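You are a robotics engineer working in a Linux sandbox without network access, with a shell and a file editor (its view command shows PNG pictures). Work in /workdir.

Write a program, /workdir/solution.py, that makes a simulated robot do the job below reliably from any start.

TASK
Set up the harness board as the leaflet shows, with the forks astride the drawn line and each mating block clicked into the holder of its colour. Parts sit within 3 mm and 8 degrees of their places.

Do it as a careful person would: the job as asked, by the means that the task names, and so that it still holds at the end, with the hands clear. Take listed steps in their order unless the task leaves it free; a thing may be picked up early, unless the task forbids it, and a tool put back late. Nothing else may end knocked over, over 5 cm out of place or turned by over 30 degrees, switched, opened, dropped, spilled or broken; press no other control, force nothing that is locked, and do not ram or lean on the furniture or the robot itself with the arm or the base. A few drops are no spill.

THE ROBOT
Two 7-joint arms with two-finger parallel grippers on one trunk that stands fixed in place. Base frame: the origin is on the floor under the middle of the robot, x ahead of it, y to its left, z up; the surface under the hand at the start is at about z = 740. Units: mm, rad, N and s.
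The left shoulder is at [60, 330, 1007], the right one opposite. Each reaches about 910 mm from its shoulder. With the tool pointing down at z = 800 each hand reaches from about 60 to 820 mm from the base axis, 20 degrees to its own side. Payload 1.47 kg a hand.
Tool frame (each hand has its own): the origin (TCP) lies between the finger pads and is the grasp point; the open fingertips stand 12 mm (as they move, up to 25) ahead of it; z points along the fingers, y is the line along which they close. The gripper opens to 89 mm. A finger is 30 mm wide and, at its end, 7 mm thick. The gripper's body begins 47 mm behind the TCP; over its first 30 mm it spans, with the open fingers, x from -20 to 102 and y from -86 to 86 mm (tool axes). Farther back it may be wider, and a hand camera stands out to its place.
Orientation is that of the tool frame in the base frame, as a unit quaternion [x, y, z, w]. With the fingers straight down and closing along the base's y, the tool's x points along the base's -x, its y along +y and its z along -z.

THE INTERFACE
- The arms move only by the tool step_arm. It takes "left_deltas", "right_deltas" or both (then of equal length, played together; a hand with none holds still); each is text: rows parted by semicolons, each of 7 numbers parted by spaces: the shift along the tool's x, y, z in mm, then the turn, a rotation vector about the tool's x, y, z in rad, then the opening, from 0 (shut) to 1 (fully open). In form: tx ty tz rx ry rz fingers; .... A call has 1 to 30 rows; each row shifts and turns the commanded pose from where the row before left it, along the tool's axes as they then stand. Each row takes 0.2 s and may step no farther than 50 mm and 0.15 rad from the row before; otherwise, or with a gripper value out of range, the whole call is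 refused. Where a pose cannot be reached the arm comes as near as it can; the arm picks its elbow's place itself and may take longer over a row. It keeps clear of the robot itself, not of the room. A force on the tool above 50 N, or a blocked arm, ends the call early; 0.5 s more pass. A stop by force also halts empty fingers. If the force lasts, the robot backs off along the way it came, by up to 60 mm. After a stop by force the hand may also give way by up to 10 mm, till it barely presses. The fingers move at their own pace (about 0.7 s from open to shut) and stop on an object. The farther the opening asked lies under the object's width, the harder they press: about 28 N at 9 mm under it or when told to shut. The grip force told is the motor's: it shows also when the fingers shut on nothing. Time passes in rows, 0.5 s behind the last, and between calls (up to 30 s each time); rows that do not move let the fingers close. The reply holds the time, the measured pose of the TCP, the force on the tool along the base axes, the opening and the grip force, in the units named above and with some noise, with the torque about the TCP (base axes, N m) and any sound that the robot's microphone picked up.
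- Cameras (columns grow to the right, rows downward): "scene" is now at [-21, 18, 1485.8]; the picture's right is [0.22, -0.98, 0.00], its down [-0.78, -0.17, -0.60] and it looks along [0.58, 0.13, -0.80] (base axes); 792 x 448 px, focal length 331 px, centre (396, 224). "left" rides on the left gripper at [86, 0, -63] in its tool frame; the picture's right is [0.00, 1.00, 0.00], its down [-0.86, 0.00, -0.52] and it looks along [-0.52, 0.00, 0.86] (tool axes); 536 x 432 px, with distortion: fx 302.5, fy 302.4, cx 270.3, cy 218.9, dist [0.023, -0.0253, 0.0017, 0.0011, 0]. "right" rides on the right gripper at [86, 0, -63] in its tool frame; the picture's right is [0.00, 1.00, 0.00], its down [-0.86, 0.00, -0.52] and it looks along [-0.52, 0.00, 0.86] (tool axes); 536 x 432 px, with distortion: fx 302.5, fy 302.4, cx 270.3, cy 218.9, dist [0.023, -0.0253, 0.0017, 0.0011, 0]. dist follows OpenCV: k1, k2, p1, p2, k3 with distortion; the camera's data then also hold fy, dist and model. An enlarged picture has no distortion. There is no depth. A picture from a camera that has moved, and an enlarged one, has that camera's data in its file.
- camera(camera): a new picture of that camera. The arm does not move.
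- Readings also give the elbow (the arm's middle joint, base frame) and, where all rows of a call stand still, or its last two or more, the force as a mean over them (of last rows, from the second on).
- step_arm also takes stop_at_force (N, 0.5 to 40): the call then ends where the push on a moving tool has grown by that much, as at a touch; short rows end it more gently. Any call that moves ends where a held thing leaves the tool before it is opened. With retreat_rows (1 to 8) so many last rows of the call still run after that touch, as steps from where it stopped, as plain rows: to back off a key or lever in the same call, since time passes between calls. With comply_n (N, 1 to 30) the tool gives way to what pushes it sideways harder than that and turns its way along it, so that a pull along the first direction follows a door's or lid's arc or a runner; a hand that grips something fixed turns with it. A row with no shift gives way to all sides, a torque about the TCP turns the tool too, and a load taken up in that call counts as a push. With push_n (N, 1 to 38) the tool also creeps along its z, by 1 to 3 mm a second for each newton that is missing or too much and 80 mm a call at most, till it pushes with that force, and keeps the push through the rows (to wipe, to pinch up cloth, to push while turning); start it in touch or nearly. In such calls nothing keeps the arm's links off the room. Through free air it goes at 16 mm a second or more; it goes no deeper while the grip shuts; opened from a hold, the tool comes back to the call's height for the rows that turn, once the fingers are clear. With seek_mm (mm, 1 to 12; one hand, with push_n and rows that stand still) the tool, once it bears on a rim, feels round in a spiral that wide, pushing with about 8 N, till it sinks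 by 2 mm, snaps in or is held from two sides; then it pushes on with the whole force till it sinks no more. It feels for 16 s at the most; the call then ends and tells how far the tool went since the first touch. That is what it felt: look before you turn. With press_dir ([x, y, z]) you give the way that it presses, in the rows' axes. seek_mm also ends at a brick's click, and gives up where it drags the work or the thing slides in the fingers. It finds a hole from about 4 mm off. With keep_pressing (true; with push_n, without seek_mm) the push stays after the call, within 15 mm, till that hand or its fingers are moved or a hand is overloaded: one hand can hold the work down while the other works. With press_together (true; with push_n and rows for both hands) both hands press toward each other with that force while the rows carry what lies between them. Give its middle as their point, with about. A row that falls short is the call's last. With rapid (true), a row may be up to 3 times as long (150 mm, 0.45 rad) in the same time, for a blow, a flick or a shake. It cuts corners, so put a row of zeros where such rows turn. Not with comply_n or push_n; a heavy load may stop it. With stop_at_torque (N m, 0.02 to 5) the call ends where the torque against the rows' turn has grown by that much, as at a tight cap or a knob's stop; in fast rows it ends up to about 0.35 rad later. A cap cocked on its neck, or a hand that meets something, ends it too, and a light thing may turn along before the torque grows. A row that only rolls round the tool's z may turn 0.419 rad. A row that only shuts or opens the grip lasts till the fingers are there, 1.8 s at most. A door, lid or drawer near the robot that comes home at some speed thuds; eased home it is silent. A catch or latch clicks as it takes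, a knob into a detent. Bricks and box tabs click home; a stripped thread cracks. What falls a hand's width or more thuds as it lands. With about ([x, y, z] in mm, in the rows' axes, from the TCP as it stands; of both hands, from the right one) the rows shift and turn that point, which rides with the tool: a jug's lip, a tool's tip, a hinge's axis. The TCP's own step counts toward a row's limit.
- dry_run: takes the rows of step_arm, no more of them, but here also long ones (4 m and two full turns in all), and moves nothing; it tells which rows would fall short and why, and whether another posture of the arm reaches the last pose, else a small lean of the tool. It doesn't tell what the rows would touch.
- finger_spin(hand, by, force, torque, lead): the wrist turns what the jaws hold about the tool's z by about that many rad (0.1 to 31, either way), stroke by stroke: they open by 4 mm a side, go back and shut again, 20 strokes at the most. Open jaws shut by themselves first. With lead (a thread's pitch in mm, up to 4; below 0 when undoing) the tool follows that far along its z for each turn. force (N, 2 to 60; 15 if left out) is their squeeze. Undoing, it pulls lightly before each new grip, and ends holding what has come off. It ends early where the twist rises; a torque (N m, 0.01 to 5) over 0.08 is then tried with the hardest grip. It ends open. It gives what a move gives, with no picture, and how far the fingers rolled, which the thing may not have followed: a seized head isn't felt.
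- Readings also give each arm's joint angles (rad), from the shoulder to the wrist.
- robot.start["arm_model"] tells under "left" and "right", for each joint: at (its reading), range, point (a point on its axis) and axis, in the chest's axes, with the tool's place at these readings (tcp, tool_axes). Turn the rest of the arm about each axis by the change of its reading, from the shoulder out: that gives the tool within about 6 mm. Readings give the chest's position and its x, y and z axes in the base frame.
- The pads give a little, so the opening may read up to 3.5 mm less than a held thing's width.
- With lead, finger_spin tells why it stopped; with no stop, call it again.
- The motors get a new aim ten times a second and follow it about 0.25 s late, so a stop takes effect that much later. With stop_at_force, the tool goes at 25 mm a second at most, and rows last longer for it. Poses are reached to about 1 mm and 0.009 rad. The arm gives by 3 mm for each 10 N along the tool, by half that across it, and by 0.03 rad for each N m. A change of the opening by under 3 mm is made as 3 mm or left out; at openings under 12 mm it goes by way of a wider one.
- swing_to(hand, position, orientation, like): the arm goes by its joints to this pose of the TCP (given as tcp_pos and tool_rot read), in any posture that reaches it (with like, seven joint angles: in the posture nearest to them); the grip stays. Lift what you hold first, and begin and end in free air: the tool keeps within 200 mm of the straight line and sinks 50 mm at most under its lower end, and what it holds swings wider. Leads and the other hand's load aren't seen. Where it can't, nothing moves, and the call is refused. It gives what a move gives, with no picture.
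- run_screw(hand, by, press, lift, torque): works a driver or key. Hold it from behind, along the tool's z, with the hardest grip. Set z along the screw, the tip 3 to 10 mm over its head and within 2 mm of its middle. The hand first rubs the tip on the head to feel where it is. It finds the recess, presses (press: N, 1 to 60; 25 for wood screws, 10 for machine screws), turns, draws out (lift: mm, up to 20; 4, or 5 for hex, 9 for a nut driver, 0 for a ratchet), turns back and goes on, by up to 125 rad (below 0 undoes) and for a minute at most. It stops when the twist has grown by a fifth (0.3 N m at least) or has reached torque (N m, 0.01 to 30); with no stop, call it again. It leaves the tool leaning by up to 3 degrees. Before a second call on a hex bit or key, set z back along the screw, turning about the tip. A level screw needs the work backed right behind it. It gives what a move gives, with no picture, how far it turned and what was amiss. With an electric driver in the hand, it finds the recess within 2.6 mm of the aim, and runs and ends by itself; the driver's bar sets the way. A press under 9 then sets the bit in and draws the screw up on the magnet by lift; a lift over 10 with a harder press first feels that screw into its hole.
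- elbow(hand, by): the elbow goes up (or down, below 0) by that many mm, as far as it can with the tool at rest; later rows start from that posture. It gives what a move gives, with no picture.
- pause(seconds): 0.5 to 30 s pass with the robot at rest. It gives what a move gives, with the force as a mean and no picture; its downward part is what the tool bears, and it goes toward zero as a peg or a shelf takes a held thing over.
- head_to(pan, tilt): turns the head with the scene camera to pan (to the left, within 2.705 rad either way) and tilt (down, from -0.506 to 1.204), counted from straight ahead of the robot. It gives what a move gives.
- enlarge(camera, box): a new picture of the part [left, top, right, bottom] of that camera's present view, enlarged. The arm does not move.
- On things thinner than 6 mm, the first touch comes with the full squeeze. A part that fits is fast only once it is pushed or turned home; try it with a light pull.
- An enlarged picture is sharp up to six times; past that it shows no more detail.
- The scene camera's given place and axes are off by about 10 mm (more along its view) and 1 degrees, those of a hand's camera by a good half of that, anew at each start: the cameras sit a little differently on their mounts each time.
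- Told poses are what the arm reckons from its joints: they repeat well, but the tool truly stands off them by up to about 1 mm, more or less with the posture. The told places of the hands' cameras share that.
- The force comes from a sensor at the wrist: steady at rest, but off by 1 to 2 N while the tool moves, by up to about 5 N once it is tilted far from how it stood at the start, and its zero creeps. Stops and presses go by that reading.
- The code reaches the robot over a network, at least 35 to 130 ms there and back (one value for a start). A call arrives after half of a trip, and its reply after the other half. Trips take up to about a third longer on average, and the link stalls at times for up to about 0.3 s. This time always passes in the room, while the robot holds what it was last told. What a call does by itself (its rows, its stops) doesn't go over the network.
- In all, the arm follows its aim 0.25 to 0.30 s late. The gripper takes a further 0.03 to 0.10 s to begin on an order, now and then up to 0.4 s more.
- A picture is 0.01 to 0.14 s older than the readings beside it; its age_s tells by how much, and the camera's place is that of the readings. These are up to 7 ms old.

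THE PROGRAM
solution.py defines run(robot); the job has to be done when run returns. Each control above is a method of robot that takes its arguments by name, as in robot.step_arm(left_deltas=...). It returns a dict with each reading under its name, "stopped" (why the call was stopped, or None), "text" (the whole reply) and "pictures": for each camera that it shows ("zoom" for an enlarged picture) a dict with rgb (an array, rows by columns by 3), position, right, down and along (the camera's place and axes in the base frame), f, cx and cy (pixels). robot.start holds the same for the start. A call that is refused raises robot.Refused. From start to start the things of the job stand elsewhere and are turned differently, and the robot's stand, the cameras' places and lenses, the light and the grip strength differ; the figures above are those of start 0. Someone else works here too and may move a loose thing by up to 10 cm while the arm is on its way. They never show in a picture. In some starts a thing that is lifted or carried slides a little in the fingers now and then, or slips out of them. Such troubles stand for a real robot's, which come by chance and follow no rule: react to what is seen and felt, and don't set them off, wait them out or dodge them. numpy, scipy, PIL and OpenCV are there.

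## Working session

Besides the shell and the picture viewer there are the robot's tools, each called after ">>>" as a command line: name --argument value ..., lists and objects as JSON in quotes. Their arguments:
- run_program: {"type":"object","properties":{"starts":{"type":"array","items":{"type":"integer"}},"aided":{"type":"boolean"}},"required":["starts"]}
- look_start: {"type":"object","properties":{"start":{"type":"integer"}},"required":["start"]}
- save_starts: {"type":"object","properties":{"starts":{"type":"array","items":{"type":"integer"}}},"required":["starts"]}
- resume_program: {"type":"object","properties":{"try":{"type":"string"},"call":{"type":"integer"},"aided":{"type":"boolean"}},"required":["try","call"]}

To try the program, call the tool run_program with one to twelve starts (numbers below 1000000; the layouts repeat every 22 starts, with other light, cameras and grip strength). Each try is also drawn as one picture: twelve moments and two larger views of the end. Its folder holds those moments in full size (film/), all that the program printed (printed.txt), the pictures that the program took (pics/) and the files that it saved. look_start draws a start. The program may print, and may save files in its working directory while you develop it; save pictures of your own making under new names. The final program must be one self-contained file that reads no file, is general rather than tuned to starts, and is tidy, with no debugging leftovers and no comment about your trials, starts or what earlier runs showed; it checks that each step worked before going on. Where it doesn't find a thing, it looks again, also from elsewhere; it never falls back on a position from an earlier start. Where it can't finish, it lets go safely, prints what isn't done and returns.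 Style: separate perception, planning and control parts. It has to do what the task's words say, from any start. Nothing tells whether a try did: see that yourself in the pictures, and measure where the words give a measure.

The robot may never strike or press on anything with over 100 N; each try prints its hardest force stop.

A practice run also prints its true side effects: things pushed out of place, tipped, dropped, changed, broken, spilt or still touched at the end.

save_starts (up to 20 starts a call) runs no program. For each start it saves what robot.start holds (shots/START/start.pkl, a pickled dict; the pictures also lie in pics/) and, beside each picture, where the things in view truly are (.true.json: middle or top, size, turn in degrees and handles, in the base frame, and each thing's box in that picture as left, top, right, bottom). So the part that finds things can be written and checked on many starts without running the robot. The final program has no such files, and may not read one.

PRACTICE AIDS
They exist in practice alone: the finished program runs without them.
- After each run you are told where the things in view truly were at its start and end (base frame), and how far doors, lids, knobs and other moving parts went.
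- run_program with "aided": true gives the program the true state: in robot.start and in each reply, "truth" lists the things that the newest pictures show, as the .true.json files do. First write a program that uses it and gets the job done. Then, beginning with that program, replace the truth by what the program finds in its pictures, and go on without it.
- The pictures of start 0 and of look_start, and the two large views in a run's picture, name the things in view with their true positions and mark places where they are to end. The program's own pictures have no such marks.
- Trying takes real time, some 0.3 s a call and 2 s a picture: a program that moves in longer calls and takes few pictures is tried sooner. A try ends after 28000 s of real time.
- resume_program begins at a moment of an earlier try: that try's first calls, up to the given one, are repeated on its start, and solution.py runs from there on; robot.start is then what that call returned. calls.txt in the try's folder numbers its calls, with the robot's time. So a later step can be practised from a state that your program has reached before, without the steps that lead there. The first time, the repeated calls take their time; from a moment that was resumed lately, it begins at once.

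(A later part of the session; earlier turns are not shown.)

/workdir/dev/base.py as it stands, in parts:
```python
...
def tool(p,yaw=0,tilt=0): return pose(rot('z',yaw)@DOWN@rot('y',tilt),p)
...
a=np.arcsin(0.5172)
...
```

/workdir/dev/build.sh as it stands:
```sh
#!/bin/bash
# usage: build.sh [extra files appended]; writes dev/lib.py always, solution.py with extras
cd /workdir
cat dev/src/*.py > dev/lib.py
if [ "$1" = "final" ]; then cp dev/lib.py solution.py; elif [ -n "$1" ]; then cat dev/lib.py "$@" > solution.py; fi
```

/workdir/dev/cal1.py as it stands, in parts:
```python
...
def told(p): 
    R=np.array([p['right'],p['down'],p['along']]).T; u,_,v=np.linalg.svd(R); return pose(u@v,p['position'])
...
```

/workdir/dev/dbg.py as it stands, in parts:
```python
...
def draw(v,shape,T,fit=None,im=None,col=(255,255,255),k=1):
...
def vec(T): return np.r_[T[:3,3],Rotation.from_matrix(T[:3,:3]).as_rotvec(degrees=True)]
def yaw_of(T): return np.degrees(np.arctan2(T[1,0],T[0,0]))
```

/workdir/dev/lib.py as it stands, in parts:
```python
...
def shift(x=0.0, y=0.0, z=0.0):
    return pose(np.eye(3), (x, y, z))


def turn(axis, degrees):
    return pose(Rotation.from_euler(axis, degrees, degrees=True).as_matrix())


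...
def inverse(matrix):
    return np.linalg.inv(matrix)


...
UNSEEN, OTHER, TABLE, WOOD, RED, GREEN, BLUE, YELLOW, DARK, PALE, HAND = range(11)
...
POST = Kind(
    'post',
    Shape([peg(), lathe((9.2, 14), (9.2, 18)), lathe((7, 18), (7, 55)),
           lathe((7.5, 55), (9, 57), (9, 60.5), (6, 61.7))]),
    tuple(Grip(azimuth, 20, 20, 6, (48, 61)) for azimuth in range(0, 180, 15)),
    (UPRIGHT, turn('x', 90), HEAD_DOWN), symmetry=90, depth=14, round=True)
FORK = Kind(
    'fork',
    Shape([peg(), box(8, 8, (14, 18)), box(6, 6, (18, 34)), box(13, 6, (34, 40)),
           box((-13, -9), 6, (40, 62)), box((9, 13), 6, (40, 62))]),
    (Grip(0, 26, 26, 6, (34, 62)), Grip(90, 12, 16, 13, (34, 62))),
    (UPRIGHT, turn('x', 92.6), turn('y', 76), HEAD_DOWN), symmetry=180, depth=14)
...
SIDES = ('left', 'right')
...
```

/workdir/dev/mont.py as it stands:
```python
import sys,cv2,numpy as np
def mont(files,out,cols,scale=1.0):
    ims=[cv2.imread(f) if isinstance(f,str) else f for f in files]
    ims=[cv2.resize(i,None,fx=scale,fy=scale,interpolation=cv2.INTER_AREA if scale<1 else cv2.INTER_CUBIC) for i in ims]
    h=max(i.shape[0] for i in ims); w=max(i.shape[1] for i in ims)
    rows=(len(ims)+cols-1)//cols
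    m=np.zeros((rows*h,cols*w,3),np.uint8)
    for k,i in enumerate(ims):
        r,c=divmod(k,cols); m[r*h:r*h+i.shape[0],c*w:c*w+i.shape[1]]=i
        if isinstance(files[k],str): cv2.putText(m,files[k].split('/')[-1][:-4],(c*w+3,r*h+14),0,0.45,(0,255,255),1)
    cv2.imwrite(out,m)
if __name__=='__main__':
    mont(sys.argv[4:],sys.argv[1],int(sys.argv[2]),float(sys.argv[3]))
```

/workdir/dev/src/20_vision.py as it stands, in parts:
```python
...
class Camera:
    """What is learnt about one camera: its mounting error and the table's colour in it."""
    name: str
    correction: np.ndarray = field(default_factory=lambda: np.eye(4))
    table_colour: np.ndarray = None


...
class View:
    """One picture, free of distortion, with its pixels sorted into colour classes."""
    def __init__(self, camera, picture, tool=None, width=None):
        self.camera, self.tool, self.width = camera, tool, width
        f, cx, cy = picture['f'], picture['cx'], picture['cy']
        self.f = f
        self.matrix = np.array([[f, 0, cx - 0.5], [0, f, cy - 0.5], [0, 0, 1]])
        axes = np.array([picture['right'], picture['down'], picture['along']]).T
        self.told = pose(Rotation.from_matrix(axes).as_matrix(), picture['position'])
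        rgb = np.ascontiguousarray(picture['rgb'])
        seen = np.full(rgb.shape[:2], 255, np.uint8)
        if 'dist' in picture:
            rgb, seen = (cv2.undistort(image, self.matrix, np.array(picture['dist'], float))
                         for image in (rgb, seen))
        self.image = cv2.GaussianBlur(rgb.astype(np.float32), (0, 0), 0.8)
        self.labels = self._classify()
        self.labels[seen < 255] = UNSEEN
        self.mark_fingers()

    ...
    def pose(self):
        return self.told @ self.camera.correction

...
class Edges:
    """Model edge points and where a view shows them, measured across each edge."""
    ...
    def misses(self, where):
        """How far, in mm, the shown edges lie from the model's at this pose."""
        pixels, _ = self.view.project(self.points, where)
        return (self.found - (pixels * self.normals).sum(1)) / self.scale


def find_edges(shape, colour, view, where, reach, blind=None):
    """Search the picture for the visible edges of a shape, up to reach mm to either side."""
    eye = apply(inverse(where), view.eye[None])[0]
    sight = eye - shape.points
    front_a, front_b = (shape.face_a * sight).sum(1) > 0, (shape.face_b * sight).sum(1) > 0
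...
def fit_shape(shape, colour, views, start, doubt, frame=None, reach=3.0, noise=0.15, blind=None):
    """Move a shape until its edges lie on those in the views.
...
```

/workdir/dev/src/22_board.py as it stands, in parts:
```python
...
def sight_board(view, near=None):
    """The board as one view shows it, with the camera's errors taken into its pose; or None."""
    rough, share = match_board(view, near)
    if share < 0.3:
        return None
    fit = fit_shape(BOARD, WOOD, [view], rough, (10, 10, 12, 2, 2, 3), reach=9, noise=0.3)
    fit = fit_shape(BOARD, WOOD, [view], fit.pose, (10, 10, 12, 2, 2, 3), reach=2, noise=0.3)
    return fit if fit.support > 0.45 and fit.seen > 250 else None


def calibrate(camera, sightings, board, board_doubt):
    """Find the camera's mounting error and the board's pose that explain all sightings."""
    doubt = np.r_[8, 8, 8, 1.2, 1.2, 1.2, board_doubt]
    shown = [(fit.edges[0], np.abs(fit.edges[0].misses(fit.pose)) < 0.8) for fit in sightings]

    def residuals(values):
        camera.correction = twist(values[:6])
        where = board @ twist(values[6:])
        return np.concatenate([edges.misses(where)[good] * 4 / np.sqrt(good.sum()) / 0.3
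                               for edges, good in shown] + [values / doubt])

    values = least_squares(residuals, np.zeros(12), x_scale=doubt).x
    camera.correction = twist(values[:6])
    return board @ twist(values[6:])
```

View /workdir/dev/a.png

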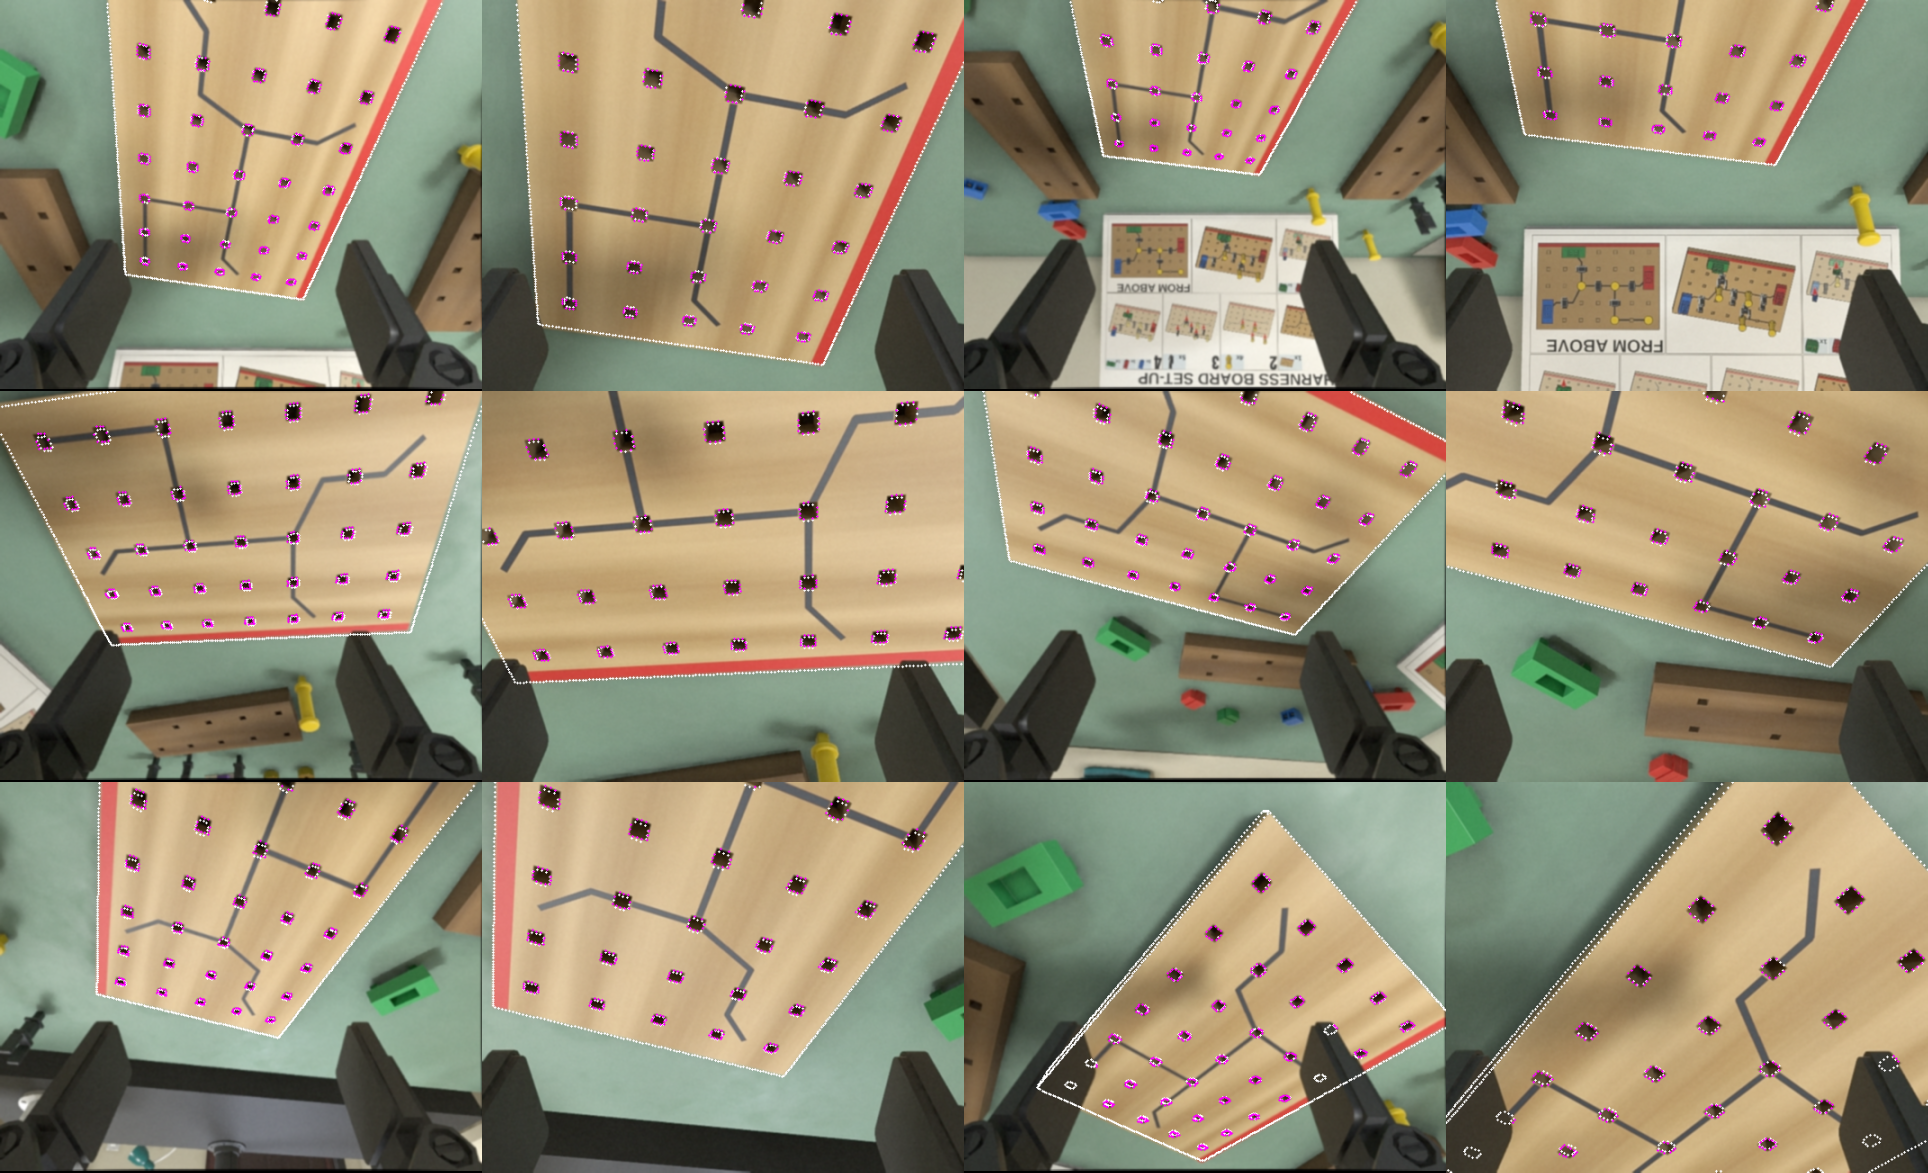

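```bash
cd /workdir && python3 - <<'E'
p='dev/src/22_board.py';s=open(p).read()
s=s.replace('''    """The board as one view shows it, with the camera's errors taken into its pose; or None."""''','''    """The board's pose and the rims of its holes as one view shows them, or None."""''')
s=s.replace('''    return fit if fit.support > 0.45 and fit.seen > 250 else None
''','''    if fit.support < 0.45 or fit.seen < 250:
        return None
    return fit.pose, fit.edges[0].near(fit.pose, 0.8)
''')
s=s.replace('''def calibrate(camera, sightings, board, board_doubt):
    """Find the camera's mounting error and the board's pose that explain all sightings."""''','''def calibrate(camera, rims, board, board_doubt):
    """Find the camera's mounting error and the board's pose that explain the rims seen."""''')
s=s.replace('''    shown = [(fit.edges[0], np.abs(fit.edges[0].misses(fit.pose)) < 0.8) for fit in sightings]
''','')
s=s.replace('''        return np.concatenate([edges.misses(where)[good] * 4 / np.sqrt(good.sum()) / 0.3
                               for edges, good in shown] + [values / doubt])''','''        return np.concatenate([edges.misses(where) * 10 / np.sqrt(len(edges.points)) for edges in rims]
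                              + [values / doubt])''')
open(p,'w').write(s)
p='dev/src/20_vision.py';s=open(p).read()
s=s.replace('''        return (self.found - (pixels * self.normals).sum(1)) / self.scale
''','''        return (self.found - (pixels * self.normals).sum(1)) / self.scale

    def near(self, where, limit):
        good = np.abs(self.misses(where)) < limit
        return Edges(self.view, self.points[good], self.normals[good], self.found[good],
                     self.scale[good], self.lengths[good], self.outline[good], self.expected)
''')
open(p,'w').write(s)
E
dev/build.sh; cat > dev/t2.py <<'E'
from dbg import *
log=pickle.load(open('runs/005_start0/log.pkl','rb'))
A=np.array([[0,1,0],[-.8558,0,-.5172],[-.5172,0,.8558]]);M=pose(Rotation.from_matrix(A.T).as_matrix(),(86,0,-63.5))
for cam in SIDES:
  for mode in ('told','tool','mix'):
    C=Camera(cam);S=[];ims=[];B0=shift(530,60,760)@turn('z',168);V=[]
    for l in log:
        if l['cam']!=cam: continue
        v=View(C,l['pic'],l[cam],l['w'+cam[0]])
        if mode=='told' and 'dist' in l['pic']: print('   ',vec(inverse(l[cam]@M)@v.told))
        if mode=='tool': v.told=l[cam]@M
        if mode=='mix': v.told=pose(v.told[:3,:3]@M[:3,:3].T,l[cam][:3,3])@M
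        S.append(sight_board(v,B0)[1]);V.append(v)
    for sub,name in ((S,'all'),(S[::2],'wide'),(S[1::2],'zoom')):
      for zd in (0.3,10):
        B=calibrate(C,sub,B0,(30,30,zd,.1,.1,5))
        print(cam,mode,name,zd,vec(C.correction)[3:],'tool',C.correction[:3,3]@A,B[:3,3],round(yaw_of(B),2),np.array([np.sqrt(np.mean(np.clip(f.misses(B),-2,2)**2)) for f in sub]),np.mean([f.misses(B).mean() for f in sub]).round(2))
E
python3 dev/t2.py
```

```text
    [-0.57  0.15  0.29 -0.03 -0.05 -0.14]
    [-0.69  0.77  0.4  -0.07  0.1  -0.22]
    [-0.78 -0.08 -0.58  0.18  0.02 -0.11]
    [ 0.71  0.72  0.08 -0.08 -0.02 -0.1 ]
    [ 0.63  0.67  0.28 -0.12  0.06 -0.14]
    [-0.08  0.7   0.43 -0.02 -0.06 -0.12]
left told all 0.3 [ 0.52 -0.49 -0.36] tool [ 6.77  0.23 -1.77] [524.29  69.47 760.76] 169.17 [0.65 0.48 0.34 0.21 0.3  0.29 0.24 0.22 0.25 0.27 0.33 0.33] 0.05
left told all 10 [ 0.42 -0.48 -0.37] tool [ 6.95  0.2  -2.6 ] [524.3   69.52 761.96] 169.18 [0.57 0.42 0.26 0.26 0.36 0.31 0.22 0.2  0.23 0.26 0.38 0.35] 0.05
left told wide 0.3 [ 0.63 -0.4  -0.37] tool [ 6.44 -0.14 -1.89] [524.22  69.5  760.62] 169.24 [0.66 0.31 0.3  0.27 0.27 0.33] 0.01
left told wide 10 [ 0.51 -0.38 -0.38] tool [ 6.61 -0.2  -3.08] [524.23  69.57 762.25] 169.26 [0.56 0.23 0.36 0.23 0.24 0.39] 0.01
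left told zoom 0.3 [ 0.47 -0.54 -0.35] tool [ 7.02  0.41 -1.25] [524.34  69.39 760.33] 169.14 [0.5  0.24 0.27 0.24 0.27 0.31] 0.08
left told zoom 10 [ 0.32 -0.53 -0.35] tool [ 7.29  0.41 -2.14] [524.35  69.45 761.72] 169.15 [0.43 0.24 0.3  0.22 0.26 0.32] 0.08
left tool all 0.3 [ 0.5  -0.47 -0.32] tool [ 7.01  0.31 -0.73] [523.48  70.37 759.69] 169.03 [0.4  0.26 0.29 0.34 0.33 0.24 0.21 0.2  0.2  0.14 0.41 0.32] 0.04
left tool all 10 [ 0.54 -0.47 -0.31] tool [ 6.95  0.32 -0.4 ] [523.48  70.35 759.22] 169.02 [0.44 0.29 0.32 0.3  0.3  0.23 0.21 0.2  0.2  0.14 0.38 0.31] 0.04
left tool wide 0.3 [ 0.59 -0.39 -0.36] tool [ 6.7   0.04 -1.18] [523.45  70.42 759.93] 169.11 [0.42 0.24 0.31 0.22 0.19 0.4 ] 0.01
left tool wide 10 [ 0.6  -0.4  -0.36] tool [ 6.68  0.05 -1.04] [523.45  70.42 759.73] 169.11 [0.43 0.24 0.3  0.22 0.19 0.39] 0.01
left tool zoom 0.3 [ 0.33 -0.54 -0.26] tool [ 7.53  0.54 -0.37] [523.49  70.32 759.77] 168.95 [0.25 0.26 0.27 0.22 0.17 0.29] 0.08
left tool zoom 10 [ 0.44 -0.54 -0.26] tool [7.34 0.54 0.25] [523.48  70.28 758.81] 168.95 [0.29 0.22 0.24 0.21 0.16 0.28] 0.08
left mix all 0.3 [ 0.56 -0.54 -0.25] tool [ 6.79  0.59 -1.12] [523.53  70.12 759.92] 169.05 [0.38 0.22 0.32 0.31 0.3  0.23 0.2  0.19 0.2  0.15 0.36 0.31] 0.04
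left mix all 10 [ 0.57 -0.54 -0.25] tool [ 6.77  0.59 -1.03] [523.53  70.11 759.78] 169.05 [0.38 0.22 0.33 0.29 0.29 0.23 0.2  0.19 0.2  0.15 0.36 0.31] 0.04
left mix wide 0.3 [ 0.65 -0.45 -0.29] tool [ 6.47  0.26 -1.55] [523.49  70.17 760.11] 169.14 [0.39 0.24 0.29 0.21 0.2  0.37] 0.01
left mix wide 10 [ 0.63 -0.45 -0.29] tool [ 6.5   0.25 -1.76] [523.49  70.18 760.4 ] 169.15 [0.37 0.24 0.3  0.21 0.19 0.38] 0.01
left mix zoom 0.3 [ 0.42 -0.61 -0.2 ] tool [ 7.23  0.8  -0.69] [523.55  70.05 759.83] 168.99 [0.22 0.24 0.25 0.19 0.17 0.28] 0.08
left mix zoom 10 [ 0.5  -0.61 -0.2 ] tool [ 7.09  0.8  -0.25] [523.54  70.02 759.15] 168.98 [0.24 0.22 0.24 0.19 0.17 0.27] 0.08
    [ 0.27 -0.76  0.44 -0.01 -0.06 -0.16]
    [ 0.4  -0.03  0.1   0.01  0.05 -0.13]
    [-0.43 -0.15 -0.01  0.12  0.01  0.07]
    [-0.07 -0.39  0.02 -0.12  0.12 -0.17]
    [ 0.07 -0.22 -0.11 -0.02  0.09  0.1 ]
    [ 0.72  0.05 -0.12  0.12 -0.09 -0.18]
right told all 0.3 [-0.48 -1.05  0.09] tool [-3.36  6.98 -7.74] [524.07  70.   761.28] 168.84 [0.42 0.41 0.5  0.54 1.14 0.62 0.39 0.31 0.34 0.39 0.51 0.51] 0.14
right told all 10 [-0.67 -1.    0.07] tool [-3.06  6.78 -9.25] [524.09  70.06 763.44] 168.89 [0.3  0.3  0.48 0.5  1.08 0.6  0.39 0.3  0.32 0.38 0.58 0.53] 0.14
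right told wide 0.3 [-0.47 -1.02  0.14] tool [-3.45  6.9  -7.36] [524.17  69.97 760.9 ] 168.8 [0.48 0.62 1.01 0.41 0.42 0.53] 0.12
right told wide 10 [-0.66 -0.96  0.13] tool [-3.23  6.69 -9.21] [524.19  70.05 763.42] 168.84 [0.35 0.58 0.94 0.41 0.42 0.57] 0.11
right told zoom 0.3 [-0.45 -1.03  0.04] tool [-3.17  6.83 -7.45] [523.94  69.99 760.68] 168.9 [0.42 0.47 0.73 0.29 0.27 0.51] 0.17
right told zoom 10 [-0.78 -0.95  0.01] tool [-2.55  6.54 -9.47] [523.98  70.05 763.78] 168.96 [0.27 0.41 0.67 0.28 0.25 0.53] 0.17
right tool all 0.3 [-0.51 -0.85  0.07] tool [-2.9   6.47 -6.49] [524.04  70.18 760.42] 168.88 [0.32 0.3  0.36 0.27 0.82 0.37 0.36 0.35 0.27 0.35 0.33 0.37] 0.14
right tool all 10 [-0.57 -0.83  0.06] tool [-2.81  6.4  -6.99] [524.05  70.2  761.14] 168.9 [0.29 0.32 0.34 0.26 0.8  0.37 0.37 0.35 0.27 0.35 0.35 0.38] 0.14
right tool wide 0.3 [-0.49 -0.89  0.09] tool [-3.12  6.68 -6.59] [524.14  70.15 760.46] 168.81 [0.35 0.41 0.68 0.38 0.32 0.38] 0.11
right tool wide 10 [-0.58 -0.86  0.08] tool [-3.    6.57 -7.54] [524.14  70.19 761.74] 168.84 [0.31 0.38 0.65 0.39 0.32 0.41] 0.11
right tool zoom 0.3 [-0.52 -0.79  0.05] tool [-2.65  6.2  -6.17] [523.92  70.2  760.05] 168.95 [0.28 0.26 0.43 0.34 0.25 0.33] 0.16
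right tool zoom 10 [-0.54 -0.78  0.05] tool [-2.61  6.18 -6.32] [523.93  70.2  760.27] 168.95 [0.28 0.25 0.43 0.34 0.25 0.33] 0.16
right mix all 0.3 [-0.49 -0.88  0.06] tool [-2.99  6.51 -6.71] [524.01  69.9  760.5 ] 168.93 [0.28 0.34 0.38 0.3  0.78 0.5  0.35 0.32 0.31 0.29 0.31 0.34] 0.14
right mix all 10 [-0.57 -0.85  0.05] tool [-2.88  6.43 -7.29] [524.02  69.92 761.32] 168.95 [0.26 0.37 0.35 0.29 0.76 0.49 0.36 0.33 0.31 0.28 0.32 0.35] 0.14
right mix wide 0.3 [-0.51 -0.88  0.09] tool [-3.04  6.56 -6.71] [524.09  69.87 760.51] 168.89 [0.31 0.44 0.68 0.37 0.34 0.35] 0.11
right mix wide 10 [-0.61 -0.84  0.08] tool [-2.91  6.44 -7.74] [524.1   69.91 761.9 ] 168.92 [0.29 0.4  0.64 0.38 0.33 0.37] 0.11
right mix zoom 0.3 [-0.47 -0.84  0.03] tool [-2.9   6.33 -6.43] [523.91  69.9  760.09] 168.99 [0.31 0.27 0.54 0.31 0.23 0.32] 0.16
right mix zoom 10 [-0.51 -0.83  0.03] tool [-2.82  6.29 -6.68] [523.92  69.91 760.48] 168.99 [0.32 0.26 0.53 0.31 0.22 0.32] 0.16
```

```bash
cd /workdir && python3 - <<'E'
p='dev/src/20_vision.py';s=open(p).read()
s=s.replace('''    """What is learnt about one camera: its mounting error and the table's colour in it."""
    name: str
''','''    """One camera: its mount on the tool, that mount's error and the table's colour in it."""
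    name: str
    mount: np.ndarray = None
''')
s=s.replace('''        self.told = pose(Rotation.from_matrix(axes).as_matrix(), picture['position'])
''','''        self.told = pose(Rotation.from_matrix(axes).as_matrix(), picture['position'])
        if tool is not None:
            if camera.mount is None:
                camera.mount = inverse(tool) @ self.told
            self.told = tool @ camera.mount
''')
open(p,'w').write(s)
E
dev/build.sh; cat > dev/s0.py <<'E'
from dbg import *
def cams0():
    log=pickle.load(open('runs/005_start0/log.pkl','rb'));out={}
    for cam in SIDES:
        C=Camera(cam);B0=shift(530,60,760)@turn('z',168)
        S=[sight_board(View(C,l['pic'],l[cam],l['w'+cam[0]]),B0)[1] for l in log if l['cam']==cam]
        B=calibrate(C,S,B0,(30,30,.4,.1,.1,5));out[cam]=C
    return out,B
try: CAMS,B0=pickle.load(open('dev/cams0.pkl','rb'))
except Exception: CAMS,B0=cams0();pickle.dump((CAMS,B0),open('dev/cams0.pkl','wb'))
def load(run):
    L=pickle.load(open(f'runs/{run}_start0/log.pkl','rb'))
    return L,lambda i:View(CAMS[L[i]['cam']],L[i]['pic'],L[i][L[i]['cam']],L[i]['w'+L[i]['cam'][0]])
E
cat > dev/t3.py <<'E'
from s0 import *
ims=[]
def multi(shape,col,views,T0,doubt,frame=None,starts=(0,)):
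    fs=[fit_shape(shape,col,views,T0@turn('z',a),doubt,frame,reach=4) for a in starts]
    return max(fs,key=lambda f:f.support)
L,V=load('006')
for idx,kind,col,top,y0 in (((20,21,22,23,24),FORK,DARK,62,90),((27,28,29,30,31),POST,YELLOW,61,0)):
    for i in idx[1:]:
        v=V(i);tool=L[i]['left'];T0=tool@shift(0,0,6+top)@turn('x',180)@turn('z',y0)
        f=multi(kind.shape,col,[v],T0,(3,3,3,3,3,5),tool)
        f=fit_shape(kind.shape,col,[v],f.pose,(3,3,3,3,3,5),tool,reach=1)
        e=f.edges[0];print(kind.name,i,vec(inverse(T0)@f.pose),round(f.support,2),'out',np.median(e.misses(f.pose)[e.outline]).round(2))
        ims.append(draw(v,kind.shape,f.pose,f))
mont(ims,'dev/a.png',4,0.9)
E
python3 dev/t3.py
```

```text
fork 21 [-0.92  1.19 -2.58 -0.94  2.06  0.83] 0.61 out -0.08
fork 22 [-1.29  0.34 -0.69  0.21 -0.45  0.14] 0.56 out -0.01
fork 23 [-0.97  0.61 -0.94  0.82  1.66 -7.05] 0.55 out -0.02
fork 24 [-0.05  0.11 -0.87  1.06  1.67 -0.36] 0.75 out -0.08
post 28 [ 0.65 -0.66  1.68 -0.79  1.83  2.19] 0.74 out -0.01
post 29 [-0.65 -0.96 -0.26 -1.19  0.15  0.46] 0.62 out 0.02
post 30 [-0.22 -0.07 -0.17 -1.65  0.85  2.08] 0.72 out -0.01
post 31 [ 0.38  0.01 -0.36 -1.12  0.88 -0.14] 0.93 out -0.01
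```

View /workdir/dev/a.png

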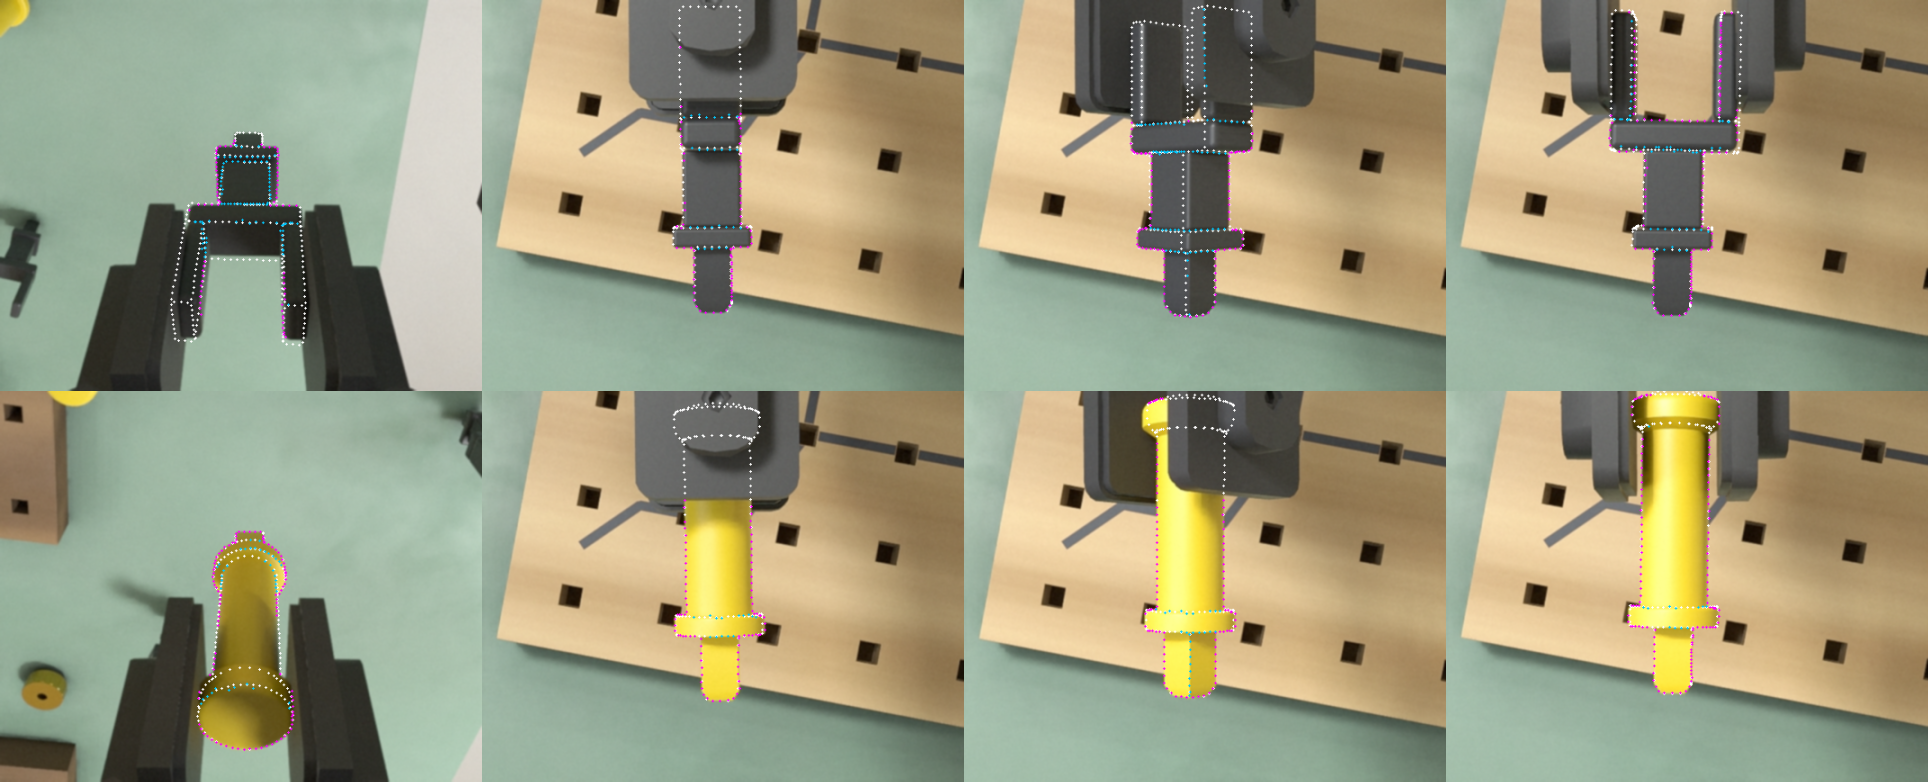

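```bash
cd /workdir && cat > dev/t4.py <<'E'
from s0 import *
ims=[]
for r,idx in (('006',(18,21,28)),('008',(0,11,21)),('007',(0,1)),('011',(0,3))):
    L,V=load(r)
    for i in idx:
        v=V(i);ims+=[bgr(v,0.6),lab(v)]
        lg=np.log(v.image+4)-v.camera.table_colour;f=np.dstack([lg[...,0]-lg[...,1],lg[...,2]-lg[...,1],lg[...,1]])
        if (r,i)==('006',21): print(f[140:260:8,274])
        if (r,i)==('008',11): print(f[200:420:12,270])
mont(ims,'dev/a.png',6,0.6)
E
python3 dev/t4.py
```

```text
[[ 0.04  0.04  0.24]
 [ 0.01  0.01 -0.49]
 [ 0.03  0.01 -1.02]
 [ 0.08  0.02 -1.13]
 [ 0.17  0.12 -1.29]
 [ 0.15  0.04 -1.38]
 [ 0.17  0.05 -1.25]
 [ 0.13  0.01 -1.29]
 [ 0.1  -0.01 -1.24]
 [ 0.12  0.02 -1.29]
 [ 0.15  0.   -1.28]
 [ 0.11 -0.   -1.15]
 [ 0.12 -0.05 -1.3 ]
 [ 0.24  0.04 -1.44]
 [ 0.24 -0.03 -1.66]]
[[ 0.39 -0.16 -0.13]
 [ 0.41 -0.17 -0.21]
 [ 0.42 -0.21 -0.47]
 [ 0.41 -0.2  -0.71]
 [ 0.64 -0.45 -2.31]
 [ 0.59 -0.57 -1.95]
 [ 0.4  -0.14 -1.31]
 [ 0.39 -0.16 -1.43]
 [ 0.4  -0.17 -1.41]
 [ 0.33 -0.13 -1.38]
 [ 0.24  0.12 -1.33]
 [ 0.19  0.17 -1.98]
 [ 0.32 -0.06 -1.51]
 [ 0.34 -0.09 -1.54]
 [ 0.38 -0.08 -1.56]
 [ 0.37 -0.04 -1.46]
 [ 0.35 -0.05 -1.41]
 [ 0.33 -0.13 -1.41]
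 [ 0.39 -0.07 -1.39]]
```

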